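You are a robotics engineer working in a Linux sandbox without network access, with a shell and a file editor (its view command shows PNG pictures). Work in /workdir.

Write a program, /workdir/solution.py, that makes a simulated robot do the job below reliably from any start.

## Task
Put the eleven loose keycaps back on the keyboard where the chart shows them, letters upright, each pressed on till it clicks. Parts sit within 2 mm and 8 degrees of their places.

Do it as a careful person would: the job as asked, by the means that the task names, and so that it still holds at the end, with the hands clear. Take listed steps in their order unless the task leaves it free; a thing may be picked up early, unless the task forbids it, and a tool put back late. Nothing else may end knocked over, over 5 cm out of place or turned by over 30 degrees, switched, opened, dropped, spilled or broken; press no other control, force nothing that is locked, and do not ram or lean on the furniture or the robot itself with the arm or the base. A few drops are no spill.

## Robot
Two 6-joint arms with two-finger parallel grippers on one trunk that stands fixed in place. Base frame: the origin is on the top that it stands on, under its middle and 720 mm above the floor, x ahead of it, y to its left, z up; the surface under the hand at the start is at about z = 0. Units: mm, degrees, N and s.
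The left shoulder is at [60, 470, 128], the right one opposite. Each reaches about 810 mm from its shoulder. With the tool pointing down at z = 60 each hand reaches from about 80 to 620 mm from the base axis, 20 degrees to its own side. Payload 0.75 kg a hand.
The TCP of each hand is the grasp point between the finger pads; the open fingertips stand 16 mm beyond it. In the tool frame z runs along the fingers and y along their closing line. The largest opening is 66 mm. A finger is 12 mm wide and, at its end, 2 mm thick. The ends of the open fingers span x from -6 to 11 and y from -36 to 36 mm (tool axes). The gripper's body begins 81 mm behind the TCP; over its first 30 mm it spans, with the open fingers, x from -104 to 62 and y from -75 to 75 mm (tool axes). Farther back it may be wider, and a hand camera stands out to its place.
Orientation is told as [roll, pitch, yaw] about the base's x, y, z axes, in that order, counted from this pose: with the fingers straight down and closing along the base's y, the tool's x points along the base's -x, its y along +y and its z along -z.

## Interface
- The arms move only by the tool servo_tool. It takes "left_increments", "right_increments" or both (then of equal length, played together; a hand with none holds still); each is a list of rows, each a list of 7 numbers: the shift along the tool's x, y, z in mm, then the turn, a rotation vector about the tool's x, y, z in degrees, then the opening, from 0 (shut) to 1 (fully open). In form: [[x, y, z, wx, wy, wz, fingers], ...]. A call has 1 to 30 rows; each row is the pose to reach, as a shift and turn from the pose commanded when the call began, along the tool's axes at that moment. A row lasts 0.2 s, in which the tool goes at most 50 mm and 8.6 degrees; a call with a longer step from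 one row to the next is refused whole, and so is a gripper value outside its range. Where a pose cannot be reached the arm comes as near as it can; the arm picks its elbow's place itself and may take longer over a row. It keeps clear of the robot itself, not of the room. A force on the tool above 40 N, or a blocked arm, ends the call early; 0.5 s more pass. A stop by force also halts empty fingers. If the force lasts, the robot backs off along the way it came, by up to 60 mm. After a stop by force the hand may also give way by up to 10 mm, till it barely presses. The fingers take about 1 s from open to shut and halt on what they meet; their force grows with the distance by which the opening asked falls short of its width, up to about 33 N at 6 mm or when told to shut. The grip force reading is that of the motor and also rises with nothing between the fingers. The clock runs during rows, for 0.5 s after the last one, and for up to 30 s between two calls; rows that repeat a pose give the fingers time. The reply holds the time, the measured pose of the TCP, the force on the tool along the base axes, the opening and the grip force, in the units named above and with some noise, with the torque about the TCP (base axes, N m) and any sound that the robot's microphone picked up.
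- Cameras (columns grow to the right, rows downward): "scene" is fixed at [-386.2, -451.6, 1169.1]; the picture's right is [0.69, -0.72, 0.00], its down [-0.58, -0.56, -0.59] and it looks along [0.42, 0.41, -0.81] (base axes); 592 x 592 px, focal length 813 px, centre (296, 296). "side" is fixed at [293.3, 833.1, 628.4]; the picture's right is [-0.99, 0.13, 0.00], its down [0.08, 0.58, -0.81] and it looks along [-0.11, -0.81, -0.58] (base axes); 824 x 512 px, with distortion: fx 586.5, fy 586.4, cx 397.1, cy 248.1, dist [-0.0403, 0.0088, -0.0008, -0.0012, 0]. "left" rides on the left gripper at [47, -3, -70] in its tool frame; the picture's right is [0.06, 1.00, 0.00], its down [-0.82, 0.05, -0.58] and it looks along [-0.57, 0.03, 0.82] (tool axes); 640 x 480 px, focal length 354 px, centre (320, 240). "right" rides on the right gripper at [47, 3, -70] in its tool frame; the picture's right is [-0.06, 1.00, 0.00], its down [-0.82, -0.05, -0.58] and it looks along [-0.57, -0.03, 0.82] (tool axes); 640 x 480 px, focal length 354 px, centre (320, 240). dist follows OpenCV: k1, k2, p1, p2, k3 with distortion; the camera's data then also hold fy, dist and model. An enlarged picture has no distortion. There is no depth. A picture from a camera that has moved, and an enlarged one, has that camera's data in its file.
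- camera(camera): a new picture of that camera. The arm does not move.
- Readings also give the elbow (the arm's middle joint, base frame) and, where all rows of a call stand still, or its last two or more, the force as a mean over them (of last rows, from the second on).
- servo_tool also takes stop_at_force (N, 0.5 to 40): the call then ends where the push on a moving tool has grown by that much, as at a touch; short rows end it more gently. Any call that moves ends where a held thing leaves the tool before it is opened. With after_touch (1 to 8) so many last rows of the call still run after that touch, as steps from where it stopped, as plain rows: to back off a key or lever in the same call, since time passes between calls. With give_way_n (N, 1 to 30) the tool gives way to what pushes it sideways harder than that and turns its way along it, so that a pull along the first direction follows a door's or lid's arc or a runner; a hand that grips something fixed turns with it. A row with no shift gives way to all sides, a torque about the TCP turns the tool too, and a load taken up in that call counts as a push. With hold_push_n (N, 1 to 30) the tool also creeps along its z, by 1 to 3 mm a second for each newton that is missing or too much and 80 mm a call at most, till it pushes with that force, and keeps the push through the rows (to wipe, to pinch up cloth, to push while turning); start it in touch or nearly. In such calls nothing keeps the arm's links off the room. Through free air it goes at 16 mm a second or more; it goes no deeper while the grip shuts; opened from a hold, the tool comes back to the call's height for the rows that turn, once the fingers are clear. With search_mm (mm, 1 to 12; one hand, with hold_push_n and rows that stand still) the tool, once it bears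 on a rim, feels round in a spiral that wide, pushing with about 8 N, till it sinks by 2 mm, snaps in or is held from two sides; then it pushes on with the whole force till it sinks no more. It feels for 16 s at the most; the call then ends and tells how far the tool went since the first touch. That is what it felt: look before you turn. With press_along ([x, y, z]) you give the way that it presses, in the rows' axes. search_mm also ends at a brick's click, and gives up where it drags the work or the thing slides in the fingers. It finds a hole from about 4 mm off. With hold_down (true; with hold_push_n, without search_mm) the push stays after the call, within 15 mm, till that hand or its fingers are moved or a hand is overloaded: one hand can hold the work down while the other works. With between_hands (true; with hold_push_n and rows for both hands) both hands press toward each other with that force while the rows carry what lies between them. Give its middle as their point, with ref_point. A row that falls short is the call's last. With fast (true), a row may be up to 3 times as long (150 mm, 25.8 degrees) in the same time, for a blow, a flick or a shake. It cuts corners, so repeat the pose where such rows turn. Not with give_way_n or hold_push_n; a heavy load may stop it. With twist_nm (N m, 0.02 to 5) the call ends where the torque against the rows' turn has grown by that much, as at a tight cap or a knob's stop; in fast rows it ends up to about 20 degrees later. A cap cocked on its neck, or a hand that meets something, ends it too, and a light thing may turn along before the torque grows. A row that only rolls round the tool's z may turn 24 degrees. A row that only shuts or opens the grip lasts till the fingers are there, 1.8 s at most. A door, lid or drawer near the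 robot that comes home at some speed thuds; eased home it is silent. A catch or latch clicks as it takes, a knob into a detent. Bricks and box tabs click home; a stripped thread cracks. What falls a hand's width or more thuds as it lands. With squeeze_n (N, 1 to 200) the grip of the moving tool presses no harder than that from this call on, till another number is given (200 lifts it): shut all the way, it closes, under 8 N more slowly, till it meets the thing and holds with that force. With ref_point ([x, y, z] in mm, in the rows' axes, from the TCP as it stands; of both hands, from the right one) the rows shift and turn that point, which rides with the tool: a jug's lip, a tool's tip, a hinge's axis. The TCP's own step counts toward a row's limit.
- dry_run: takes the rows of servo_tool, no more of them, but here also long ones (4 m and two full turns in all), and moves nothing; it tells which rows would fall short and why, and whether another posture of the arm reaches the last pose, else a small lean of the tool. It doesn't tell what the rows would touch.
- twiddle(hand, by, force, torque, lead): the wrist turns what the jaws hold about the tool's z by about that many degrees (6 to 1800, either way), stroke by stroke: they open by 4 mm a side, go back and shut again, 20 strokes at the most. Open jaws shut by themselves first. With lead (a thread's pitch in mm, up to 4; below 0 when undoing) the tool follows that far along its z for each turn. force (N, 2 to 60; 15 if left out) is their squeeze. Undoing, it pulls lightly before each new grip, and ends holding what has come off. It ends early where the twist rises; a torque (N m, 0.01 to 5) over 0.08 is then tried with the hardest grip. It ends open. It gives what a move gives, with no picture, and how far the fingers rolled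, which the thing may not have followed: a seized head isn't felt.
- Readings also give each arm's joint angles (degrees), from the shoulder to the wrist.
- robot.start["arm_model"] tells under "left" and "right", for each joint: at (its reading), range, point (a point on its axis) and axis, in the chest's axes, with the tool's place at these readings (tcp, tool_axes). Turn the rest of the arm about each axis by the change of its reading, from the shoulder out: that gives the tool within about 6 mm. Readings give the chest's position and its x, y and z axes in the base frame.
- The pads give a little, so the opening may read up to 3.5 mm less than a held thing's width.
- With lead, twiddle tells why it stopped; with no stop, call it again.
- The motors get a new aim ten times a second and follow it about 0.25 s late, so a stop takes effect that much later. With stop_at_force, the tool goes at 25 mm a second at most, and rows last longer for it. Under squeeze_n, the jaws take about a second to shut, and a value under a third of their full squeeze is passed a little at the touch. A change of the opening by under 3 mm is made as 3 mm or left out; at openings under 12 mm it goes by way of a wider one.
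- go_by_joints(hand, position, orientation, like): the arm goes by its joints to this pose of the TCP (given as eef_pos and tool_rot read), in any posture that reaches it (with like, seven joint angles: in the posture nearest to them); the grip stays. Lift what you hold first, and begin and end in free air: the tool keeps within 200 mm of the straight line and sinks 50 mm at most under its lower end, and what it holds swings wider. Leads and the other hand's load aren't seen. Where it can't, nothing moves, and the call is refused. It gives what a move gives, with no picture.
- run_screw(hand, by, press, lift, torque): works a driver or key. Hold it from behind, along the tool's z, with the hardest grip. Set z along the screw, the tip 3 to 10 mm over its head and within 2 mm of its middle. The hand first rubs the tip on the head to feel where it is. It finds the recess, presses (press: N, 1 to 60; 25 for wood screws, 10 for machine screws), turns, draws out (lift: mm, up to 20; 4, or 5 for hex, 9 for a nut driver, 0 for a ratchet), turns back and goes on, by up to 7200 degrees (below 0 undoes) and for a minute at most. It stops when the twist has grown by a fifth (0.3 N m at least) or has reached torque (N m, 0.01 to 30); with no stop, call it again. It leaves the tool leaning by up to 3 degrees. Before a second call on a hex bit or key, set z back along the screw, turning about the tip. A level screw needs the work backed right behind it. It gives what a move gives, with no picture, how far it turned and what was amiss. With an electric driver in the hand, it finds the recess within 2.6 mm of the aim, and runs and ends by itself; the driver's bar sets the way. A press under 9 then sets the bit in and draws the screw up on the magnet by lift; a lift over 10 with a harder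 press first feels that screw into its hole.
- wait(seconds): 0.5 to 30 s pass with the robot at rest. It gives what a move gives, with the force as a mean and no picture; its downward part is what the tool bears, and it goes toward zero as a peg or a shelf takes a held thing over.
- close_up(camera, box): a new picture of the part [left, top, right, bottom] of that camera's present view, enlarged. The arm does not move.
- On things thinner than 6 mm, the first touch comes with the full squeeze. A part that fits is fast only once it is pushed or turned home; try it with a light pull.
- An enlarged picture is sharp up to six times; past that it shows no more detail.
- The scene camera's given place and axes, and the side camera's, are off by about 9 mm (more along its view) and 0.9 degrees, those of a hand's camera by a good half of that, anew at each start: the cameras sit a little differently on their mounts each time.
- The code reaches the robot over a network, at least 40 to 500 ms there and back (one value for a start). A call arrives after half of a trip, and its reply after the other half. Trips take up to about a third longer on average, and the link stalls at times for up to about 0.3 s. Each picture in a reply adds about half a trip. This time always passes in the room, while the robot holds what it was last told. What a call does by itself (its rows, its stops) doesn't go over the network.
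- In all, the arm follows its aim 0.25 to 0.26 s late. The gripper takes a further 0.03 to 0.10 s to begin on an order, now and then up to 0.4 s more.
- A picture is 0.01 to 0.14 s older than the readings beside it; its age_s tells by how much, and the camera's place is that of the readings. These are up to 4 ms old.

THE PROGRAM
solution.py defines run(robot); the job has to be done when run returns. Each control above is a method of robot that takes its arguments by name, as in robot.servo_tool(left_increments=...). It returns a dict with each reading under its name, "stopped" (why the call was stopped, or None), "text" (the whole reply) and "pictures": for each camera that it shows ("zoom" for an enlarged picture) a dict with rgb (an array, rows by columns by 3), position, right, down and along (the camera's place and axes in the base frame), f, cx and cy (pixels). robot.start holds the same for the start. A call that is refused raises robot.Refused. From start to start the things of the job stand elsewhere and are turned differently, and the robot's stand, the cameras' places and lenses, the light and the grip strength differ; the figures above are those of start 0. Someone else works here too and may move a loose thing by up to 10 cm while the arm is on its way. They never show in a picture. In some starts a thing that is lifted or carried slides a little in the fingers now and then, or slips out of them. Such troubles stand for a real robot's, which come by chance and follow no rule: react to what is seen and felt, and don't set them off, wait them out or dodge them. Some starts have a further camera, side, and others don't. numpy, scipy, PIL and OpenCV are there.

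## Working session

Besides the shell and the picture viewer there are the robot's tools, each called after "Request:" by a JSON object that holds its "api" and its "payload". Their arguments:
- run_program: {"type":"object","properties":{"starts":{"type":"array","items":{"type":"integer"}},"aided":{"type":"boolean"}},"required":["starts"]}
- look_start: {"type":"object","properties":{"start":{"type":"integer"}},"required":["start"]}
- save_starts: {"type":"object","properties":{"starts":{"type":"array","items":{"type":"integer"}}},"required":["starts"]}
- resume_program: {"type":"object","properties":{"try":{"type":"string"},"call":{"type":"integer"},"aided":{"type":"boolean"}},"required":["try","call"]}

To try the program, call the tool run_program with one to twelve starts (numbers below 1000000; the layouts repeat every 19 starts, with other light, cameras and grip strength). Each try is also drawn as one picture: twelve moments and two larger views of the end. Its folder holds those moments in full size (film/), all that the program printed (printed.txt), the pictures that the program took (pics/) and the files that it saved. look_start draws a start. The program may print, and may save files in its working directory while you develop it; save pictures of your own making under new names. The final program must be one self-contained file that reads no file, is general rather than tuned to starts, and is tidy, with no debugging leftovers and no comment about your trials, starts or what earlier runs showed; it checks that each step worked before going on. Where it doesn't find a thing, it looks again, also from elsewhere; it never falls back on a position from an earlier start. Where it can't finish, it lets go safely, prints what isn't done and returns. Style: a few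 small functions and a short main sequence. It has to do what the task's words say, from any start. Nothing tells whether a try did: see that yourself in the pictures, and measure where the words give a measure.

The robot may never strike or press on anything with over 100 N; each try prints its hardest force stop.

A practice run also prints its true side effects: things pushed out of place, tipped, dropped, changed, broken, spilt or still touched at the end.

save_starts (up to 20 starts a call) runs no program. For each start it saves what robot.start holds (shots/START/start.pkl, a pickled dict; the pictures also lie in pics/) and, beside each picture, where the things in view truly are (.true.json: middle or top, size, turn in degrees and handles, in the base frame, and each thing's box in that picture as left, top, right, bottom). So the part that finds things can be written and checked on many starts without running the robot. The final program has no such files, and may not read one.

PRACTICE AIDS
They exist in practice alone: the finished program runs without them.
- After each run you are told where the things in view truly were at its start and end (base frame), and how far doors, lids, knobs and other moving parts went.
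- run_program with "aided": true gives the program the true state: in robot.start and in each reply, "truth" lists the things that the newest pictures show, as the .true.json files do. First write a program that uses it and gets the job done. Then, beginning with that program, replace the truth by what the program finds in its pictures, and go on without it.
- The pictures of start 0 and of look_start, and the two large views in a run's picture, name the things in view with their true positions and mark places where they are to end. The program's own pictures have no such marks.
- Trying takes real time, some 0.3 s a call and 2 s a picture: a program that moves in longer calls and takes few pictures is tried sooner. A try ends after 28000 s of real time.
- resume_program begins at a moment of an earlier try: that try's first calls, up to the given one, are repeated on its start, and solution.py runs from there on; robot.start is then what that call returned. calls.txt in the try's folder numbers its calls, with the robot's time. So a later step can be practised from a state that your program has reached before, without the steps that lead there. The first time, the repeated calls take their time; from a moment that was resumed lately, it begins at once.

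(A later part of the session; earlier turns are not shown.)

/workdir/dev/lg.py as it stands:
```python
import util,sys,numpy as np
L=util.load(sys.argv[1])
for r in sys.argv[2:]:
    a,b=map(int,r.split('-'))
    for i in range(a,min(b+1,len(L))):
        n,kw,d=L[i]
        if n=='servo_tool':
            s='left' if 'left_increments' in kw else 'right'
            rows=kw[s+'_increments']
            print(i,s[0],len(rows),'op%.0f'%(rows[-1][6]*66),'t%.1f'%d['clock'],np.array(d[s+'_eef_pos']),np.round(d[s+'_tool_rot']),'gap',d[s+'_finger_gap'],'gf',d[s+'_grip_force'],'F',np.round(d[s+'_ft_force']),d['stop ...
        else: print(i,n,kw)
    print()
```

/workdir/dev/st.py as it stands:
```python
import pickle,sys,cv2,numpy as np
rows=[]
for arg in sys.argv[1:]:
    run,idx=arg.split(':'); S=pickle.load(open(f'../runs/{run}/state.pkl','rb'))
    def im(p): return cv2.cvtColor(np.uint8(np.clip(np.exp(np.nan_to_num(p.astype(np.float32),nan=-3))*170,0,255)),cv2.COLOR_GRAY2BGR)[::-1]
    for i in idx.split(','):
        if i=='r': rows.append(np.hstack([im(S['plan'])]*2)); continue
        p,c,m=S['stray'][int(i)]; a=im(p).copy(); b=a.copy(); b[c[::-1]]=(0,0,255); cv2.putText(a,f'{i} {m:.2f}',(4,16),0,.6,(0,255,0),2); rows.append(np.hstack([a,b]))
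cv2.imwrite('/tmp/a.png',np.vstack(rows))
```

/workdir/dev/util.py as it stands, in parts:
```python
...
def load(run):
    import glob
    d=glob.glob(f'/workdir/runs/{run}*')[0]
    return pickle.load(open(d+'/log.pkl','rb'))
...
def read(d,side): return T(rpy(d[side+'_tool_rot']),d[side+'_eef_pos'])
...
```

View /tmp/a.png

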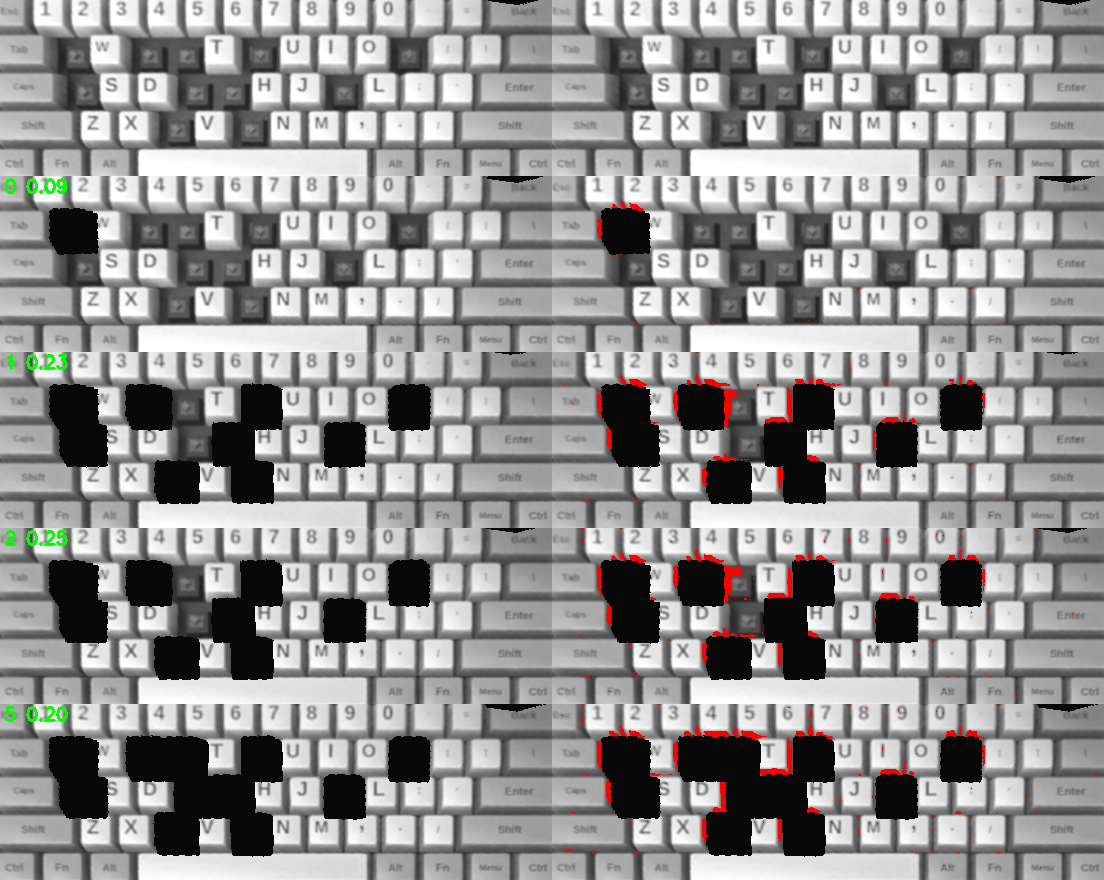

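```bash
cd /workdir/dev; cat > s1.py <<'E'
import pickle,glob,cv2,numpy as np,re
from itertools import product
PLAN = np.stack(np.broadcast_arrays(np.arange(-138, 138, 0.5), np.arange(-44, 44, 0.5)[:, None], 9.5), -1)
def share(plan,before,grow,thr=0.1,op=0):
    near = [np.roll(before, shift, (0, 1)) for shift in product(range(-2, 3), repeat=2)]
    ch = np.maximum(plan - np.max(near, 0), np.min(near, 0) - plan) > thr
    ch&=cv2.dilate(np.uint8(np.isnan(plan)),np.ones((2*grow+1,)*2))==0
    s=cv2.GaussianBlur(np.float32(ch), (0, 0), 12)
    return s.max(),PLAN[np.unravel_index(s.argmax(), s.shape)][:2]
for d in sorted(glob.glob('../runs/01[5-9]_*')+glob.glob('../runs/02*_*')):
    try: S=pickle.load(open(d+'/state.pkl','rb'))
    except: continue
    if 'stray' not in S or S['plan'] is None or S['plan'].shape!=PLAN.shape[:2]: continue
    for i,(p,c,m) in enumerate(S['stray']):
        p=p.astype(np.float32)
        r=[share(p,S['plan'],g,t) for g,t in ((0,.1),(3,.1),(6,.1),(3,.15),(0,.2))]
        if r[0][0]>0.14: print(d[8:],i,' '.join('%.2f'%x[0] for x in r),r[0][1])
E
python3 s1.py; cat /tmp/p4a.txt
```

```text
016_start23 0 0.40 0.40 0.40 0.32 0.25 [ 21. -31.]
016_start23 3 0.76 0.76 0.76 0.72 0.70 [-52. -20.]
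016_start23 4 0.75 0.75 0.75 0.72 0.69 [-52.  -19.5]
016_start23 5 0.75 0.75 0.75 0.72 0.69 [-52.  -19.5]
016_start27 0 0.68 0.68 0.68 0.60 0.51 [-114.5  -25. ]
016_start27 1 0.30 0.30 0.30 0.27 0.25 [112.   43.5]
016_start27 2 0.20 0.20 0.20 0.15 0.11 [114.5  43.5]
016_start27 3 0.24 0.24 0.24 0.20 0.17 [114.   43.5]
016_start27 4 0.28 0.28 0.28 0.24 0.22 [113.   43.5]
016_start27 6 0.25 0.25 0.25 0.20 0.18 [114.   43.5]
016_start27 8 0.30 0.30 0.30 0.26 0.23 [112.5  43.5]
016_start27 9 0.21 0.21 0.21 0.15 0.11 [114.5  43.5]
016_start27 10 0.15 0.15 0.15 0.07 0.02 [115.   43.5]
016_start27 12 0.18 0.18 0.18 0.11 0.03 [114.   43.5]
016_start27 13 0.21 0.21 0.21 0.16 0.13 [114.5  43.5]
016_start27 14 0.29 0.29 0.29 0.26 0.23 [113.   43.5]
016_start27 15 0.28 0.28 0.28 0.24 0.21 [113.   43.5]
016_start27 18 0.31 0.31 0.31 0.28 0.26 [112.   43.5]
016_start27 19 0.29 0.29 0.29 0.24 0.21 [112.   43.5]
016_start27 20 0.24 0.24 0.24 0.19 0.17 [114.   43.5]
016_start27 21 0.21 0.21 0.21 0.16 0.11 [114.5  43.5]
016_start27 22 0.21 0.21 0.21 0.16 0.13 [114.5  43.5]
016_start27 23 0.31 0.31 0.31 0.27 0.25 [112.   43.5]
016_start27 24 0.32 0.32 0.32 0.29 0.26 [112.   43.5]
016_start27 25 0.17 0.17 0.17 0.09 0.02 [115.   43.5]
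016_start27 26 0.21 0.21 0.21 0.16 0.11 [114.5  43.5]
016_start27 28 0.27 0.27 0.27 0.23 0.21 [113.   43.5]
016_start27 31 0.29 0.29 0.29 0.25 0.24 [112.5  43.5]
016_start27 32 0.26 0.26 0.26 0.21 0.19 [113.5  43.5]
016_start27 34 0.29 0.29 0.29 0.24 0.21 [113.   43.5]
016_start27 36 0.25 0.25 0.25 0.21 0.18 [113.5  43.5]
016_start27 37 0.28 0.28 0.28 0.24 0.21 [113.   43.5]
016_start27 38 0.20 0.20 0.20 0.14 0.07 [-127.5   -9. ]
016_start27 40 0.28 0.28 0.28 0.24 0.21 [113.   43.5]
016_start27 41 0.28 0.28 0.28 0.24 0.22 [113.   43.5]
016_start27 43 0.29 0.29 0.29 0.25 0.21 [112.5  43.5]
016_start27 44 0.26 0.26 0.26 0.23 0.19 [113.5  43.5]
016_start27 45 0.28 0.28 0.28 0.24 0.21 [113.5  43.5]
017_start18 0 0.76 0.76 0.76 0.74 0.72 [-35.   -1.5]
017_start18 1 0.76 0.76 0.76 0.74 0.72 [-35.5  -1.5]
017_start18 2 0.81 0.81 0.81 0.78 0.75 [-37.  -2.]
017_start18 3 0.76 0.76 0.76 0.74 0.72 [-35.5  -1.5]
017_start18 4 0.76 0.76 0.76 0.74 0.72 [-35.5  -1.5]
017_start18 5 0.76 0.76 0.76 0.74 0.72 [-35.5  -1. ]
017_start18 6 0.76 0.76 0.76 0.74 0.72 [-35.5  -1.5]
017_start18 7 0.83 0.83 0.83 0.82 0.81 [-41.   -1.5]
017_start18 8 0.83 0.83 0.83 0.81 0.80 [-41.  -2.]
017_start18 9 0.82 0.82 0.82 0.81 0.80 [-41.  -2.]
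017_start18 10 0.83 0.83 0.83 0.81 0.80 [-41.  -2.]
017_start18 11 0.84 0.84 0.84 0.82 0.80 [-104.5   18. ]
017_start18 12 0.83 0.83 0.83 0.81 0.80 [-41.  -2.]
017_start18 13 0.82 0.82 0.82 0.81 0.79 [-41.   -1.5]
017_start18 14 0.82 0.82 0.82 0.81 0.80 [-41.  -2.]
017_start18 15 0.82 0.82 0.82 0.81 0.80 [-41.  -2.]
017_start18 16 0.82 0.82 0.82 0.81 0.80 [-41.  -2.]
017_start18 17 0.83 0.83 0.83 0.82 0.80 [-41.5  -1.5]
017_start18 18 0.82 0.82 0.82 0.81 0.80 [-41.  -2.]
017_start18 19 0.82 0.82 0.82 0.81 0.80 [-41.  -2.]
017_start18 20 0.82 0.82 0.82 0.81 0.80 [-41.  -2.]
017_start18 21 0.83 0.83 0.83 0.81 0.80 [-41.  -2.]
017_start18 22 0.82 0.82 0.82 0.81 0.80 [-41.  -2.]
017_start18 23 0.84 0.84 0.84 0.83 0.81 [-42.   -2.5]
017_start18 24 0.84 0.84 0.84 0.83 0.81 [-42.5  -2.5]
017_start18 25 0.84 0.84 0.84 0.83 0.82 [-42.   -2.5]
017_start18 26 0.89 0.89 0.89 0.87 0.85 [-42.5   0.5]
017_start18 27 0.89 0.89 0.89 0.87 0.85 [-42.5   0.5]
017_start18 28 0.88 0.88 0.88 0.87 0.85 [-43.   1.]
017_start18 29 0.88 0.88 0.88 0.87 0.84 [-42.5   0.5]
017_start18 30 0.89 0.89 0.89 0.87 0.84 [-43.   1.]
017_start9 0 0.84 0.84 0.84 0.82 0.79 [-56.  18.]
017_start9 1 0.76 0.76 0.76 0.72 0.69 [-56.  17.]
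017_start9 2 0.77 0.77 0.77 0.73 0.70 [-55.5  17.5]
018_start10 6 0.19 0.10 0.05 0.06 0.12 [-27.    1.5]
018_start10 7 0.19 0.10 0.04 0.08 0.15 [-27.5   1.5]
018_start10 8 0.21 0.13 0.07 0.07 0.13 [-26.5   1.5]
018_start10 9 0.20 0.08 0.06 0.06 0.15 [-22.5  12.5]
018_start15 8 0.17 0.08 0.05 0.06 0.13 [-57.  29.]
018_start15 9 0.18 0.08 0.06 0.05 0.12 [-25.  11.]
018_start15 10 0.18 0.10 0.08 0.07 0.11 [-24.   11.5]
018_start15 11 0.19 0.07 0.03 0.05 0.13 [-24.5  11. ]
018_start2 5 0.25 0.19 0.15 0.12 0.18 [-48.  11.]
018_start2 6 0.27 0.22 0.18 0.16 0.17 [-46.   6.]
018_start2 7 0.24 0.19 0.14 0.13 0.17 [-46.5   7. ]
018_start2 8 0.20 0.08 0.02 0.06 0.14 [-21.  13.]
018_start2 9 0.22 0.13 0.06 0.08 0.14 [-42.   0.]
018_start2 10 0.21 0.12 0.05 0.06 0.13 [-42.5   0. ]
018_start2 11 0.19 0.06 0.03 0.05 0.14 [-22.   12.5]
018_start7 6 0.80 0.78 0.75 0.76 0.77 [-50.5  18. ]
018_start7 7 0.80 0.77 0.74 0.75 0.76 [-51.   17.5]
018_start7 8 0.83 0.81 0.79 0.79 0.77 [-52.5  18. ]
020_start11 0 0.20 0.10 0.04 0.09 0.16 [-24.   11.5]
020_start13 0 0.18 0.10 0.04 0.06 0.13 [-27.5  -0.5]
020_start13 1 0.18 0.10 0.04 0.08 0.15 [-28.   0.]
020_start13 2 0.17 0.07 0.02 0.04 0.12 [-53.5  29. ]
020_start14 0 0.16 0.08 0.03 0.06 0.13 [-27.5   0. ]
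020_start14 1 0.17 0.08 0.03 0.06 0.14 [-27.5  -0.5]
020_start14 2 0.18 0.10 0.04 0.07 0.14 [-27.5   0. ]
020_start14 3 0.18 0.09 0.02 0.07 0.12 [-23.5  11.5]
020_start14 4 0.18 0.06 0.02 0.04 0.12 [-24.  11.]
020_start14 5 0.18 0.07 0.03 0.06 0.12 [-23.5  12. ]
020_start3 0 0.19 0.11 0.04 0.06 0.12 [-28.    2.5]
020_start3 1 0.18 0.07 0.01 0.05 0.11 [-24.   11.5]
020_start3 2 0.18 0.07 0.02 0.05 0.13 [-23.5  11.5]
020_start3 3 0.19 0.06 0.01 0.05 0.15 [-23.  12.]
020_start3 4 0.19 0.06 0.01 0.05 0.15 [-23.  12.]
020_start3 5 0.20 0.08 0.02 0.07 0.15 [-23.5  12. ]
020_start3 6 0.19 0.08 0.03 0.06 0.14 [-23.5  11.5]
020_start3 7 0.19 0.07 0.02 0.06 0.16 [-24.   11.5]
021_start100 0 0.20 0.13 0.10 0.09 0.15 [-8. 31.]
021_start101 1 0.20 0.11 0.04 0.07 0.13 [-27.5  -0.5]
021_start101 2 0.85 0.83 0.81 0.81 0.80 [-109.5   18. ]
021_start101 3 0.16 0.07 0.07 0.04 0.10 [-54.5  29. ]
021_start102 2 0.74 0.68 0.61 0.67 0.70 [-43.   -3.5]
021_start102 3 0.70 0.62 0.55 0.61 0.68 [-42.  -3.]
021_start102 4 0.16 0.06 0.01 0.04 0.11 [-24.5  11. ]
021_start102 5 0.17 0.06 0.02 0.04 0.11 [-24.5  11. ]
021_start103 0 0.15 0.04 0.02 0.02 0.07 [-24.5  11. ]
021_start103 1 0.15 0.07 0.06 0.04 0.08 [-24.  11.]
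021_start103 2 0.16 0.06 0.01 0.04 0.08 [-54.  29.]
021_start103 3 0.17 0.07 0.03 0.04 0.09 [-55.5  29. ]
021_start103 4 0.16 0.06 0.02 0.04 0.08 [-24.  11.]
021_start103 5 0.16 0.06 0.02 0.03 0.09 [-24.5  11. ]
021_start103 6 0.16 0.07 0.01 0.03 0.08 [-24.5  11. ]
021_start103 7 0.17 0.06 0.01 0.03 0.08 [-24.  11.]
021_start104 0 0.21 0.11 0.05 0.07 0.14 [-26.    0.5]
021_start104 1 0.18 0.06 0.02 0.04 0.14 [-22.5  12.5]
021_start105 0 0.20 0.08 0.01 0.06 0.13 [-23.5  11.5]
021_start106 1 0.18 0.09 0.09 0.05 0.14 [-24.  11.]
021_start106 2 0.19 0.08 0.02 0.06 0.13 [-23.5  12. ]
021_start107 0 0.15 0.07 0.03 0.04 0.10 [-29.    1.5]
021_start107 1 0.72 0.63 0.49 0.63 0.70 [-23.   -0.5]
021_start107 2 0.16 0.06 0.03 0.05 0.12 [-27.   10.5]
021_start107 3 0.17 0.07 0.03 0.06 0.13 [-55.  29.]
021_start108 1 0.23 0.14 0.05 0.09 0.16 [-50.5  20.5]
021_start108 2 0.25 0.16 0.09 0.09 0.17 [-49.5  20. ]
021_start108 3 0.23 0.13 0.06 0.09 0.17 [-50.  19.]
021_start108 4 0.25 0.16 0.08 0.10 0.18 [-50.5  20. ]
021_start108 5 0.20 0.10 0.03 0.08 0.15 [-23.   12.5]
021_start109 1 0.20 0.08 0.02 0.05 0.15 [-23.5  11.5]
021_start110 0 0.15 0.07 0.03 0.05 0.11 [-28.    0.5]
021_start110 1 0.71 0.60 0.45 0.59 0.68 [-22.  -1.]
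021_start110 2 0.17 0.09 0.04 0.06 0.12 [-27.5   0.5]
021_start110 3 0.18 0.08 0.03 0.06 0.14 [-55.5  29. ]
021_start111 0 0.20 0.07 0.01 0.06 0.15 [-22.   12.5]
8 19s max 5s over True -0.98 lanes missed 0 m . l . . . l . . . l
```

```bash
cd /workdir/dev; python3 st.py 018_start2:r,5,6,7,8; grep -n 'check\|lift_off\|TROUBLE' ../runs/018_start2/out.txt | cut -c1-140 | tail -22
```

```text
61:TROUBLE CHAOS B 287 [278. 50. 64.] 27.8
63:check QCY ?  None 0.09 1 295
69:TROUBLE CHAOS P 310 [283. -66. 68.] 28.2
71:check QCY ? A None 0.12 2 317
80:TROUBLE CHAOS K 377 [292. 24. 64.] 28.2
82:check QCY ?  None 0.09 3 385
88:TROUBLE CHAOS R 431 [284. 149. 69.] 28.2
90:check QCY ?  None 0.1 4 439
125:TROUBLE the fingers missed the cap 582 [257. -29. 27.] 0.0
127:check QEYAGC ?  [-47.36 11.75 9.5 ] 0.26 5 589
130:lift_off [-47.36 11.75 9.5 ] 0.0
132:check QEYAGC ?  [-46.42 6.98 9.5 ] 0.26 6 606
135:lift_off [-46.42 6.98 9.5 ] 0.0
137:check QEYAGC ?  [-46.6 8.5 9.5] 0.24 7 622
140:lift_off [-46.6 8.5 9.5] 0.0
214:check BQERYPAGKC ?  [-22.12 13.31 9.5 ] 0.2 8 971
217:lift_off [-22.12 13.31 9.5 ] 0.0
219:check BQERYPAGKC ?  [-43.27 -1.85 9.5 ] 0.22 9 988
222:lift_off [-43.27 -1.85 9.5 ] 0.0
224:check BQERYPAGKC ?  [-43.01 -1.14 9.5 ] 0.21 10 1004
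227:lift_off [-43.01 -1.14 9.5 ] 0.0
242:check BQERYPAFGKC ?  [-22.54 13.58 9.5 ] 0.19 11 1090
```

View /tmp/a.png

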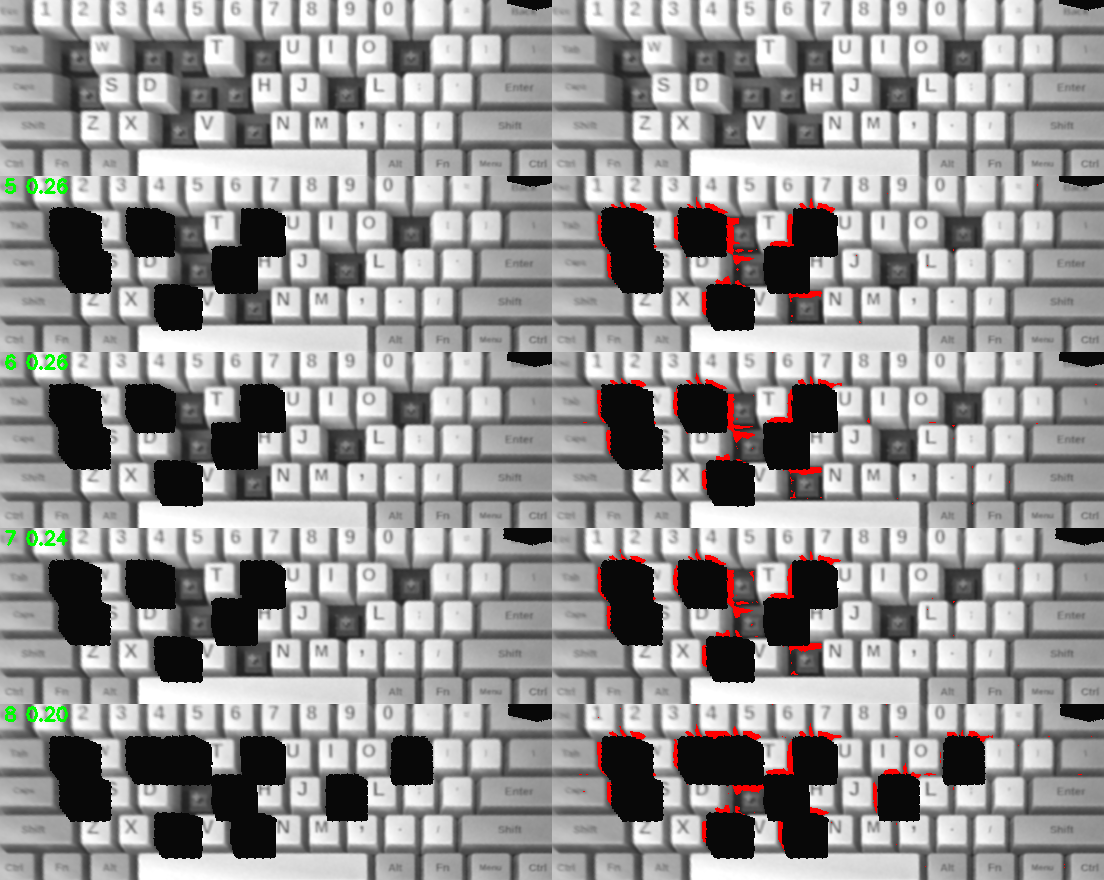

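```bash
cd /workdir/dev; python3 lg.py 021_start108 141-143 443-445 551-553 653-655 | cut -c1-100;  python3 lg.py 021_start108 501-545 | cut -c1-130
```

```text
141 r 3 op66 t220.6 [210.6 -45.  248.2] [ 7. -2. -2.] gap 65.9 gf 0.1 F [2. 8. 2.]   
142 r 2 op66 t221.6 [208.7 -49.6 259.5] [ 8. -2. -2.] gap 65.9 gf 0.1 F [2. 7. 2.]   
143 close_up {'camera': 'right', 'box': [227, 14, 489, 210]}

443 r 3 op66 t556.7 [209.6 -43.6 247.2] [ 7. -2. -2.] gap 65.6 gf 0.1 F [3. 7. 2.]   
444 r 2 op66 t557.8 [209.6 -51.4 260.6] [ 8. -2. -2.] gap 65.6 gf 0.2 F [2. 8. 3.]   
445 close_up {'camera': 'right', 'box': [227, 11, 488, 207]}

551 r 2 op66 t702.3 [208.2 -52.  260.4] [ 8. -2. -2.] gap 65.9 gf 0.0 F [3. 7. 3.]   
552 r 1 op66 t703.0 [208.6 -50.2 260.4] [ 8. -2. -2.] gap 65.9 gf 0.1 F [-1. -1.  1.]   
553 close_up {'camera': 'right', 'box': [226, 12, 487, 208]}

653 r 3 op66 t812.7 [210.7 -45.5 248.2] [ 7. -2. -2.] gap 65.9 gf 0.0 F [2. 7. 3.]   
654 r 2 op66 t813.7 [208.7 -48.7 259.2] [ 8. -2. -2.] gap 65.9 gf 0.1 F [2. 4. 0.]   
655 close_up {'camera': 'right', 'box': [226, 14, 488, 210]}

501 l 30 op28 t643.2 [139.1  49.   59.3] [-23. -34. -86.] gap 28.0 gf 0.0 F [ 2. -5. -1.]   
502 l 5 op28 t644.8 [153.2  52.7  53.1] [  -2.  -42. -114.] gap 28.0 gf 0.0 F [ 1. -3. -0.]   
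503 l 1 op28 t645.5 [153.5  50.8  53.3] [  -1.  -42. -114.] gap 28.0 gf 0.1 F [ 1. -3.  1.]   
504 l 1 op28 t646.3 [152.   49.6  53. ] [  -1.  -43. -114.] gap 28.0 gf 0.0 F [ 0. -0.  2.]   
505 l 1 op28 t647.1 [152.   51.8  48.9] [  -2.  -42. -113.] gap 28.0 gf 0.0 F [-1.  1.  1.]   
506 close_up {'camera': 'left', 'box': [208, 70, 416, 226]}
507 l 3 op28 t648.6 [143.2  42.9  31.2] [  -2.  -41. -114.] gap 28.0 gf 0.1 F [-3.  4.  2.]   
508 l 1 op28 t649.4 [145.   38.3  34.3] [  -1.  -42. -114.] gap 28.0 gf 0.1 F [-2.  4.  2.]   
509 close_up {'camera': 'left', 'box': [238, 108, 386, 219]}
510 l 2 op28 t651.0 [143.3  31.7  26.2] [  -2.  -42. -114.] gap 28.0 gf 0.1 F [-1.  4.  2.]   
511 l 1 op0 t652.3 [143.2  30.9  26.6] [  -1.  -42. -114.] gap 17.3 gf 8.4 F [-2.  5.  2.]   {'squeeze_n': 8}
512 l 3 op0 t653.5 [142.2  31.4  37.3] [  -2.  -42. -114.] gap 17.3 gf 8.8 F [ 2. -1. -3.]   
513 l 22 op0 t658.6 [189.2   4.2  50.5] [-1. 34. -2.] gap 17.3 gf 9.6 F [-0.  2.  2.]   
514 l 3 op0 t659.8 [175.8   3.2  31.3] [-1. 34. -2.] gap 17.3 gf 8.9 F [ 0. -1.  3.]   
515 l 1 op0 t660.6 [174.5   4.1  30.1] [-0. 34. -1.] gap 17.3 gf 9.3 F [ 0. -0.  1.]   
516 l 1 op0 t661.4 [174.1   5.4  26.4] [-0. 34. -1.] gap 17.3 gf 9.0 F [ 0. -1.  3.]   
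517 l 1 op0 t662.1 [174.    5.4  24.2] [-0. 34. -1.] gap 17.3 gf 9.1 F [-0.  2.  2.]   
518 l 1 op28 t663.1 [174.3   5.5  23.7] [-0. 35. -1.] gap 27.5 gf 0.1 F [0. 3. 5.]   
519 l 3 op28 t664.3 [185.5   7.   39.1] [ 1. 35. -1.] gap 28.2 gf 0.1 F [-0. -0. -3.]   
520 l 7 op66 t666.3 [176.7   7.6 110.9] [ 2.  3. -1.] gap 65.9 gf 0.1 F [ 3. -8.  0.]   
521 close_up {'camera': 'left', 'box': [214, 20, 409, 167]}
522 l 13 op28 t670.3 [171.6   2.7  62.7] [ -2.   0. -91.] gap 27.0 gf 0.1 F [ 1. -1.  3.]   
523 l 1 op28 t671.2 [169.2   4.7  53.8] [ -2.   1. -91.] gap 27.0 gf 0.0 F [-0.  0.  3.]   
524 close_up {'camera': 'left', 'box': [209, 74, 411, 226]}
525 l 3 op28 t672.6 [168.4   5.3  33.5] [ -2.   1. -90.] gap 27.0 gf 0.0 F [ 0. -1.  2.]   
526 close_up {'camera': 'left', 'box': [239, 120, 380, 226]}
527 l 2 op28 t673.9 [167.2   4.   21.3] [ -2.   1. -91.] gap 27.0 gf 0.1 F [-0. -0.  2.]   
528 l 1 op28 t674.7 [166.8   4.3  20.3] [ -2.   1. -91.] gap 27.0 gf 0.1 F [-0.  3.  1.]   
529 l 1 op28 t675.4 [166.9   4.1  20.2] [ -2.   1. -90.] gap 26.9 gf 0.1 F [0. 1. 4.]   
530 l 1 op28 t676.2 [167.2   4.   20.2] [ -2.   1. -91.] gap 27.4 gf 1.0 F [-0. -0.  4.]   
531 l 1 op28 t677.0 [167.2   4.   20.2] [ -2.   1. -91.] gap 27.4 gf 1.3 F [ 0. -4.  2.]   
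532 l 1 op28 t677.8 [174.7   5.4  20.2] [ -2.   1. -90.] gap 27.0 gf 0.1 F [ 2. -1.  0.]   
533 l 1 op28 t678.5 [170.7   2.4  25.7] [ -2.   0. -90.] gap 27.0 gf 0.0 F [ 2. -8. -2.]   
534 l 1 op0 t680.1 [170.5   3.2  26. ] [ -2.   0. -90.] gap 14.4 gf 7.3 F [ 1. -3. -0.]   {'squeeze_n': 8}
535 l 2 op0 t681.0 [170.2   5.   35.4] [ -2.   1. -90.] gap 14.4 gf 7.0 F [ 0. -1. -4.]   
536 close_up {'camera': 'left', 'box': [223, 122, 395, 251]}
537 l 2 op0 t682.2 [168.8   5.6  55.3] [ -2.   0. -90.] gap 14.4 gf 6.8 F [ 1. -0. -3.]   
538 l 2 op0 t683.5 [168.1   4.   52.4] [ -2.   1. -90.] gap 14.4 gf 7.7 F [-0.  1.  0.]   
539 l 2 op0 t684.5 [168.1   1.   31.9] [ -2.   1. -90.] gap 14.4 gf 7.7 F [-0. -1.  2.]   
540 l 1 op0 t685.2 [166.5   3.7  27.3] [ -2.   1. -90.] gap 14.4 gf 7.5 F [ 2. -6. -1.]   
541 l 1 op0 t686.0 [166.4   4.2  27.8] [ -2.   1. -90.] gap 14.4 gf 7.8 F [ 1. -5. -2.]   
542 l 2 op0 t687.0 [166.    3.   26.2] [ -2.   1. -90.] gap 14.4 gf 7.0 F [ 1. -2.  1.]   
543 l 1 op0 t687.8 [166.3   3.4  26.1] [ -2.   1. -90.] gap 14.4 gf 7.2 F [-1.  1.  3.]   
544 l 1 op0 t688.6 [166.7   2.3  25.8] [ -2.   0. -90.] gap 14.4 gf 7.1 F [-1.  1.  5.]   
545 l 1 op28 t690.0 [166.7   1.8  25.9] [ -2.   0. -90.] gap 28.5 gf 0.1 F [-2.  1. -0.]   
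```

```bash
cd /workdir/dev; python3 lg.py 021_start108 28-46 | cut -c1-110; python3 lg.py 021_start108 657-665 | cut -c1-140; for d in ../runs/021_start1*; do echo $d $(grep '^arm' $d/out.txt | tail -1 | cut -c1-32); done
```

```text
28 r 24 op66 t65.4 [256.5 -37.6 142.2] [ -2.  -2. -88.] gap 65.9 gf 0.1 F [3. 8. 1.]   
29 camera {'camera': 'right'}
30 r 30 op66 t73.7 [248.3 -16.7 151.7] [  1.  -0. 147.] gap 65.9 gf 0.0 F [-3. -6. -2.]   
31 r 4 op66 t75.1 [248.4 -14.9 151.9] [  1.  -1. 171.] gap 65.9 gf 0.1 F [-2. -6. -2.]   
32 camera {'camera': 'right'}
33 r 24 op66 t83.2 [290.7   9.  240.1] [ -3. -36.   2.] gap 65.9 gf 0.1 F [-2. -7. -4.]   
34 camera {'camera': 'right'}
35 close_up {'camera': 'right', 'box': [223, 0, 640, 313]}
36 r 6 op66 t86.8 [233.4 -20.1 218.8] [ 7. -2.  1.] gap 65.9 gf 0.0 F [3. 8. 1.]   
37 camera {'camera': 'right'}
38 r 3 op66 t88.7 [201.7 -49.5 248.8] [ 7. -2.  2.] gap 65.9 gf 0.1 F [2. 7. 2.]   
39 r 2 op66 t89.8 [200.8 -54.4 260. ] [ 8. -2.  1.] gap 65.9 gf 0.0 F [2. 6. 2.]   
40 close_up {'camera': 'right', 'box': [227, 13, 488, 209]}
41 close_up {'camera': 'right', 'box': [108, 0, 550, 332]}
42 r 20 op66 t95.3 [  17.5 -193.   252.2] [-13.  -0.   2.] gap 65.9 gf 0.1 F [-0.  0. -2.]   
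43 camera {'camera': 'right'}
44 r 6 op66 t97.3 [ 166.7 -195.6  257. ] [-10.   6.   1.] gap 65.9 gf 0.1 F [-1. -4. -3.]   
45 camera {'camera': 'right'}
46 r 5 op66 t99.1 [ 277.3 -231.4  257.6] [-1.  2.  1.] gap 65.9 gf 0.1 F [3. 6. 2.]   

657 l 2 op0 t815.3 [306.9 400.6 231.6] [-2.  2. -1.] gap 0.0 gf 0.0 F [ 2. -1.  0.]   
658 r 14 op66 t818.7 [ 311.  -398.8  234.1] [-0.  2.  1.] gap 65.9 gf 0.1 F [4. 0. 2.]   

../runs/021_start100 arm 5 [340.82 36.75 -90.51] [-0.
../runs/021_start101 arm 6 [298.4 -9.41 -89.77] [-0.0
../runs/021_start102 arm 6 [291.64 -9. -89.43] [-0.46
../runs/021_start103 arm 6 [234.88 39.75 -90.21] [-0.
../runs/021_start104 arm 6 [339.93 37.75 -90.11] [0.2
../runs/021_start105 arm 6 [244.15 39.08 -89.92] [0.6
../runs/021_start106 arm 5 [243.81 36.14 -89.87] [0.5
../runs/021_start107 arm 6 [342.18 -60.09 -90.1 ] [-0
../runs/021_start108 arm 6 [249.23 -9.67 -90.07] [-0.
../runs/021_start109 arm 6 [337.17 38.09 -90.03] [0.1
../runs/021_start110 arm 6 [244.11 41.25 -89.81] [0.4
../runs/021_start111 arm 6 [342.97 42.24 -90.36] [0.0
```

View /workdir/runs/021_start108/film.png

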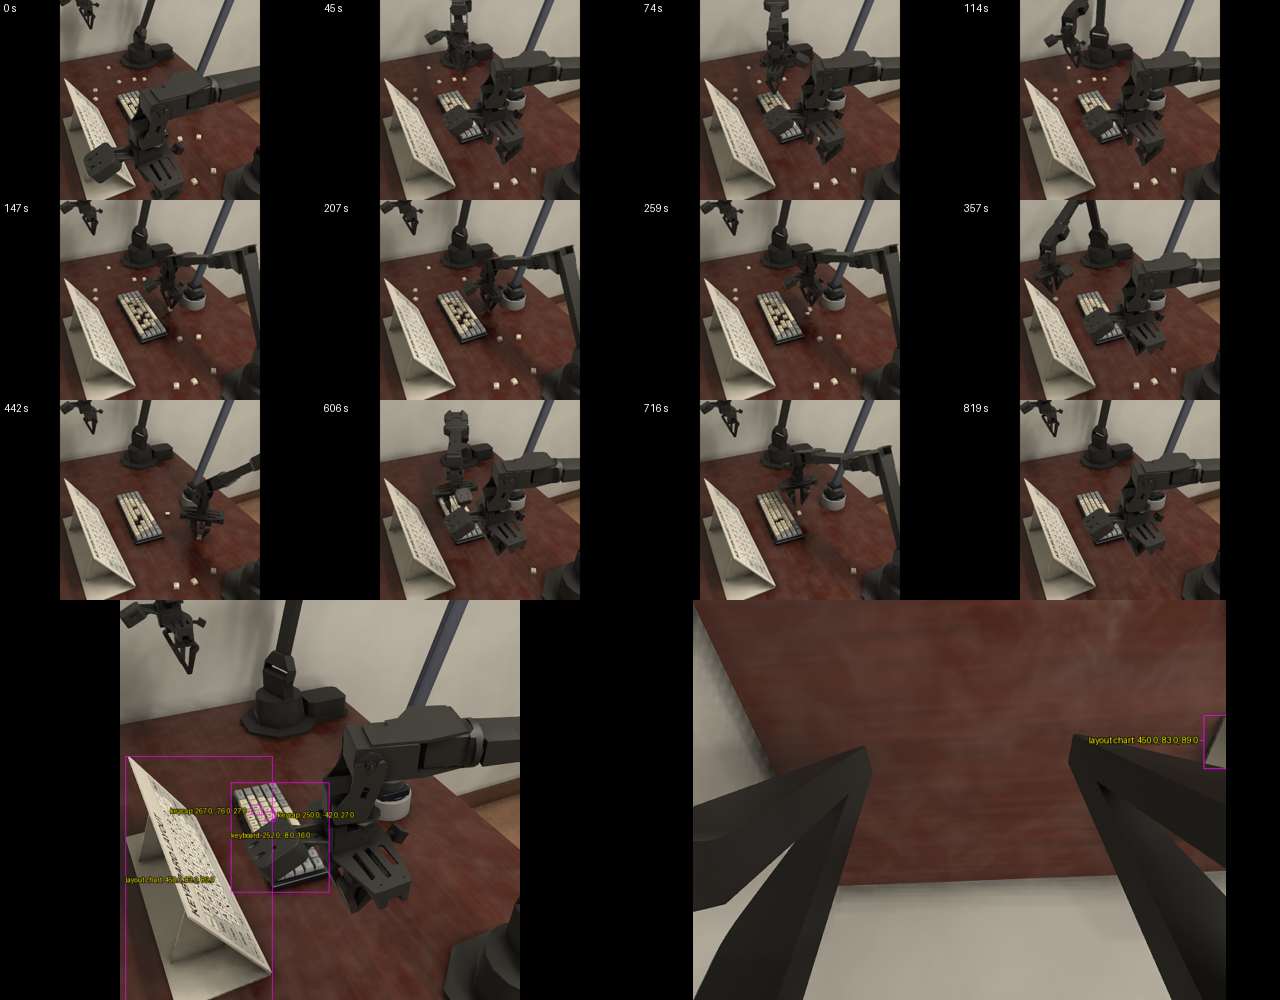

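```bash
cd /workdir/dev; python3 lg.py 021_start108 69-140 | cut -c1-120; grep -n . ../runs/021_start108/out.txt | sed -n 8,34p | cut -c1-120; cat /tmp/p4a.txt
```

```text
69 r 2 op0 t128.4 [120.9  -3.6  29.7] [-1.  1.  1.] gap 16.8 gf 9.3 F [-1.  2.  2.]   
70 r 1 op0 t129.2 [117.7  -3.9  27.9] [-1.  1.  1.] gap 16.8 gf 8.7 F [1. 0. 2.]   
71 r 1 op0 t130.1 [116.6  -3.9  22.5] [-1.  2.  1.] gap 16.8 gf 8.2 F [ 0. -1.  8.]   
72 r 1 op0 t131.0 [116.6  -3.9  22.5] [-1.  2.  1.] gap 17.0 gf 8.6 F [-0.  3.  8.]   
73 r 1 op0 t131.7 [116.7  -3.9  22.5] [-1.  2.  1.] gap 16.8 gf 8.2 F [-0.  3.  5.]   
74 r 1 op28 t133.5 [116.1  -4.3  22.6] [-1.  2.  1.] gap 27.8 gf 0.1 F [ 0. -1. -0.]   
75 r 3 op28 t134.7 [119.1  -7.3  43.2] [-1.  1.  2.] gap 27.8 gf 0.0 F [ 0.  1. -2.]   
76 r 19 op28 t139.2 [ 312.2 -400.3  234.3] [-0.  2.  2.] gap 27.8 gf 0.1 F [4. 1. 1.]   
77 l 17 op66 t143.2 [130.1  11.7 111.9] [ 3.  2. -1.] gap 65.9 gf 0.0 F [-1.  6. -1.]   
78 close_up {'camera': 'left', 'box': [204, 9, 402, 157]}
79 l 3 op28 t144.8 [120.2   4.4  56.7] [ 2.  1. -1.] gap 28.0 gf 0.0 F [ 0. -1.  1.]   
80 l 1 op28 t145.6 [118.5   5.6  51. ] [ 2.  2. -1.] gap 28.0 gf 0.1 F [ 0. -2.  2.]   
81 close_up {'camera': 'left', 'box': [207, 73, 413, 228]}
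82 l 2 op28 t146.8 [118.2   6.   35.4] [ 1.  2. -1.] gap 28.0 gf 0.2 F [ 0. -2.  3.]   
83 close_up {'camera': 'left', 'box': [238, 115, 379, 221]}
84 l 2 op28 t148.2 [118.2   5.6  22.3] [ 1.  2. -1.] gap 28.0 gf 0.1 F [1. 0. 1.]   
85 l 1 op0 t149.8 [118.4   6.5  20.4] [ 1.  2. -0.] gap 17.1 gf 8.6 F [-0. -2.  6.]   {'squeeze_n': 8}
86 l 2 op0 t150.8 [118.1   8.8  28.7] [ 2.  2. -0.] gap 17.1 gf 8.7 F [-0. -2. -2.]   
87 close_up {'camera': 'left', 'box': [223, 122, 395, 251]}
88 l 7 op0 t152.9 [270.7 102.5  62.8] [ 2.  2. -0.] gap 17.1 gf 9.1 F [ 3. -5. -2.]   
89 camera {'camera': 'left'}
90 l 2 op0 t154.1 [268.  102.   57.4] [ 1.  2. -0.] gap 17.1 gf 9.2 F [ 3. -6.  0.]   
91 close_up {'camera': 'left', 'box': [222, 123, 397, 255]}
92 l 2 op0 t155.3 [265.9 100.9  54.4] [ 0.  2. -0.] gap 17.1 gf 8.4 F [ 1. -1.  2.]   
93 l 1 op0 t156.0 [265.1 102.3  51.2] [ 1.  3. -1.] gap 17.1 gf 8.7 F [-2.  3. -0.]   
94 l 1 op0 t156.8 [266.3 100.4  52. ] [ 1.  3. -1.] gap 17.1 gf 9.0 F [-3.  5. -0.]   
95 l 1 op19 t158.9 [266.8 100.4  52.5] [ 1.  3. -1.] gap 19.0 gf 0.0 F [0. 0. 1.]   
96 l 3 op19 t160.1 [266.8  99.9  75.7] [ 1.  3. -1.] gap 19.0 gf 0.1 F [ 0.  0. -3.]   
97 camera {'camera': 'left'}
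98 l 3 op0 t161.5 [267.8  98.4  66.3] [-0.  2. -0.] gap 0.0 gf 17.7 F [ 0. -2.  1.]   
99 l 1 op0 t162.2 [267.  101.   55.7] [ 1.  2. -0.] gap 0.0 gf 17.3 F [-1. -2.  2.]   
100 l 1 op0 t163.0 [266.3 101.3  51.6] [ 1.  2. -1.] gap 0.0 gf 16.9 F [-0. -1.  3.]   
101 l 1 op0 t163.8 [266.3 101.1  51.2] [ 1.  2. -1.] gap 0.0 gf 17.3 F [ 1. -1.  9.]  snap 
102 l 1 op0 t164.5 [265.2 103.6  50.4] [ 1.  2. -1.] gap 0.0 gf 17.3 F [ 2. -1.  1.]   
103 l 3 op0 t165.7 [264.9 102.8  65.9] [ 2.  3. -1.] gap 0.0 gf 16.7 F [ 0.  0. -4.]   
104 l 12 op0 t168.7 [309.2 398.9 236.1] [-1.  2. -1.] gap 0.0 gf 16.9 F [ 4. -1.  2.]   
105 r 7 op66 t170.7 [ 187.6 -274.   115.5] [-9.  6.  1.] gap 65.8 gf 0.0 F [0. 0. 2.]   
106 close_up {'camera': 'right', 'box': [226, 0, 430, 153]}
107 r 13 op28 t175.3 [ 165.1 -278.8   55.4] [ 1. 11. 91.] gap 26.9 gf 0.1 F [ 0. -0.  1.]   
108 r 1 op28 t176.1 [ 163.8 -276.6   50.9] [ 1. 11. 91.] gap 26.9 gf 0.1 F [ 0. -0.  2.]   
109 close_up {'camera': 'right', 'box': [222, 59, 443, 224]}
110 r 4 op28 t177.6 [ 161.6 -281.    30.8] [ 1. 10. 91.] gap 26.9 gf 0.0 F [1. 0. 3.]   
111 close_up {'camera': 'right', 'box': [250, 112, 407, 229]}
112 r 2 op28 t178.9 [ 162.9 -283.2   19.9] [ 1. 11. 91.] gap 26.9 gf 0.1 F [1. 1. 2.]   
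113 r 1 op28 t179.6 [ 161.9 -282.8   18.5] [ 1. 11. 91.] gap 26.9 gf 0.1 F [-0. -0.  1.]   
114 r 1 op0 t181.0 [ 161.8 -282.8   18.4] [ 1. 11. 91.] gap 17.1 gf 6.5 F [-1. -1. -0.]   {'squeeze_n': 8}
115 r 3 op0 t182.2 [ 161.4 -284.7   30.7] [ 1. 11. 91.] gap 17.1 gf 6.6 F [ 0.  0. -3.]   
116 r 14 op0 t185.6 [128.2  -9.3  41.9] [-2. 11.  1.] gap 17.1 gf 6.6 F [-1. -6.  1.]   
117 r 2 op0 t186.6 [122.8  -0.5  31.5] [ 0. 11.  2.] gap 17.1 gf 5.9 F [0. 0. 2.]   
118 r 1 op0 t187.3 [120.4  -3.   28.6] [-0. 12.  1.] gap 17.1 gf 6.2 F [1. 1. 2.]   
119 r 1 op0 t188.1 [119.8  -3.   24.4] [-0. 12.  1.] gap 17.1 gf 7.0 F [1. 0. 2.]   
120 r 1 op0 t188.9 [119.9  -3.8  22.9] [-0. 12.  1.] gap 17.1 gf 6.1 F [0. 1. 1.]   
121 r 1 op28 t189.9 [120.2  -4.1  22.5] [-0. 12.  1.] gap 28.2 gf 0.0 F [0. 1. 2.]   
122 r 3 op28 t191.0 [122.2  -6.9  41.9] [-2. 12.  2.] gap 28.2 gf 0.1 F [ 0.  1. -4.]   
123 r 19 op28 t195.5 [ 311.3 -398.7  234.8] [0. 2. 2.] gap 28.2 gf 0.1 F [4. 2. 1.]   
124 l 17 op66 t199.5 [130.   13.5 111.3] [ 2.  2. -1.] gap 65.9 gf 0.0 F [-1.  6. -1.]   
125 close_up {'camera': 'left', 'box': [201, 9, 399, 158]}
126 l 3 op28 t201.6 [122.2   6.9  54.3] [ 2.  1. -1.] gap 42.6 gf 0.1 F [0. 1. 1.]   
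127 l 1 op28 t202.5 [119.5   5.1  53.6] [ 1.  2. -1.] gap 27.5 gf 0.0 F [ 0. -2.  2.]   
128 close_up {'camera': 'left', 'box': [210, 73, 413, 225]}
129 l 3 op28 t203.9 [119.1   5.1  36. ] [ 1.  2. -1.] gap 27.5 gf 0.0 F [-0. -1.  3.]   
130 l 1 op28 t204.6 [119.2   4.6  32.6] [ 1.  2. -1.] gap 27.5 gf 0.2 F [ 1. -1.  2.]   
131 close_up {'camera': 'left', 'box': [240, 118, 384, 226]}
132 l 1 op28 t205.6 [119.9   5.4  23.1] [ 2.  2. -1.] gap 27.5 gf 0.1 F [-1. -1.  2.]   
133 l 1 op0 t207.1 [119.7   5.9  21.3] [ 2.  2. -1.] gap 17.3 gf 5.5 F [ 1. -3.  4.]   {'squeeze_n': 8}
134 l 2 op0 t208.1 [119.1   9.5  28. ] [ 3.  2. -1.] gap 17.3 gf 5.8 F [-1. -1. -2.]   
135 close_up {'camera': 'left', 'box': [223, 122, 395, 251]}
136 l 6 op0 t210.6 [248.1  45.6  57. ] [ 3.  3. -1.] gap 0.0 gf 0.1 F [ 1. -2. -2.] stopped in row 6 (left hand): the he
137 l 3 op0 t211.8 [247.7  45.9  70.7] [ 4.  3. -1.] gap 0.0 gf 7.6 F [-1. -1. -3.]   
138 l 15 op0 t215.4 [310.5 397.5 233.6] [-2.  2. -1.] gap 0.0 gf 7.3 F [ 3. -1.  1.]   
139 r 14 op66 t218.8 [230.6 -24.3 226. ] [ 7. -2.  2.] gap 65.9 gf 0.1 F [-2. -6. -2.]   
140 camera {'camera': 'right'}

8:relay right [0. 0. 90.] [120. 0. -90.]  
9:take right 90
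10:down 2 [0.18 0.54 -0.49] [-0.8 0.4 2.4]
11:pinch 16.8
12:cap Q [117.81 -2.77 0.8 -90.54] [1. 0.53] 79
13:take left 90
14:down 2 [-0.18 0.15 -0.59] [0.9 0.5 1.2]
15:pinch 17.1
16:held [-0.06 -0.44 2.19 -0. ] 17.1
17:kb 5 6 5
18:hold 0.0 17.1
19:try 4 0 [0.31 -0.78 10.71 -0.24 0.11 -0.34] [-2.6 4.7 -0.1]
20:open [0.29 -0.25 11.22] 19.0
21:kb 5 12 11
22:press Q 8.7 1 104
23:cap F [167.16 -286.48 0.2 -0.1 ] [1. 0.83] 107
24:relay right [-8. 8. 90.] [120. 0. -90.]  
25:take right 90
26:down 3 [0.52 0.25 1.24] [-0.1 -0.4 1.1]
27:pinch 17.1
28:cap F [119.04 -2.8 1.02 -90.52] [0.99 0.83] 126
29:take left 90
30:down 2 [-0.36 0.51 -0.59] [-0.7 -1.4 2.3]
31:pinch 17.3
32:held [-0.04 -0.38 1.32 0.34] 17.3
33:TROUBLE stopped in row 6 (left hand): the held thing left the tool; the commanded pose is now the measured one 137 [2
34:kb 10 26 24
8 19s max 5s over True -0.98 lanes missed 0 m . l . . . l . . . l
4 36s max 9s over True -0.98 lanes missed 0 m . l l . . l . . . .
15 11s max 3s over True -0.98 lanes missed 0 m . . . . . . . . . .
3 15s max 3s over True -0.98 lanes missed 0 m . . . . . m . . m .
10 11s max 3s over True -0.98 lanes missed 0 m . . . . . . . . . .
```

```bash
cd /workdir/dev; cat > s2.py <<'E'
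import util,glob,numpy as np,re,sys
for d in sorted(glob.glob('../runs/020_*')+glob.glob('../runs/021_*')):
    L=util.load(d[8:]); out=open(d+'/out.txt').read().split('\n')
    kb=[l for l in out if l.startswith('arm')][-1][6:30]
    for i,(n,kw,r) in enumerate(L):
        if n=='servo_tool' and r['stopped']:
            s='left' if 'left_increments' in kw else 'right'
            prev=[x for x in L[:i] if x[0]=='servo_tool'][-1][2]
            print(d[8:],kb,i,s[0],len(kw[s+'_increments']),r['stopped'][11:17],np.round(prev[s+'_eef_pos']),np.round(r[s+'_eef_pos']),r.get('heard',''))
E
python3 s2.py
```

```text
020_start13 [248.49 -8.74 -90.02] [- 216 r 16 row 13 [ 244. -453.   31.] [ 308. -164.   79.] 
020_start13 [248.49 -8.74 -90.02] [- 274 r 22 row 9  [ 371. -204.   29.] [ 349. -131.   86.] 
020_start14 [337.65 38.41 -89.98] [0 217 r 3 row 3  [239.  44.  82.] [225.  58.  51.] 
020_start14 [337.65 38.41 -89.98] [0 271 l 8 row 8  [245. -14.  23.] [323.  52.  61.] 
020_start3 [236.22 38.4 -90.06] [0. 173 r 19 row 5  [ 250. -197.   29.] [ 259. -166.   54.] 
020_start3 [236.22 38.4 -90.06] [0. 498 l 2 row 2  [408. 340.  22.] [404. 340.  28.] 
020_start3 [236.22 38.4 -90.06] [0. 596 l 7 row 6  [123.  48.  29.] [229.  87.  69.] 
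021_start101 [298.4 -9.41 -89.77] [-0 473 l 24 row 19 [424. 234.  30.] [311.  78.  83.] 
021_start102 [291.64 -9. -89.43] [-0. 162 r 3 row 3  [ 276. -449.   23.] [ 273. -450.   33.] 
021_start102 [291.64 -9. -89.43] [-0. 237 l 15 row 15 [167.  -1.  26.] [270.  41.  57.] 
021_start102 [291.64 -9. -89.43] [-0. 508 r 2 row 2  [295.  32.  41.] [294.  32.  48.] 
021_start103 [234.88 39.75 -90.21] [- 340 l 17 row 12 [101. 328.  26.] [110. 134.  49.] 
021_start107 [342.18 -60.09 -90.1 ] [ 302 r 1 row 1  [346. -14.  47.] [346. -13.  51.] 
021_start107 [342.18 -60.09 -90.1 ] [ 337 l 20 row 20 [169. 155.  29.] [344. -32.  70.] 
021_start107 [342.18 -60.09 -90.1 ] [ 526 l 30 row 13 [514. 194.  23.] [298. 227.  66.] 
021_start108 [249.23 -9.67 -90.07] [- 136 l 6 row 6  [119.  10.  28.] [248.  46.  57.] 
021_start110 [244.11 41.25 -89.81] [0 338 l 10 row 10 [ 40. 212.  30.] [245.  68.  72.] 
```

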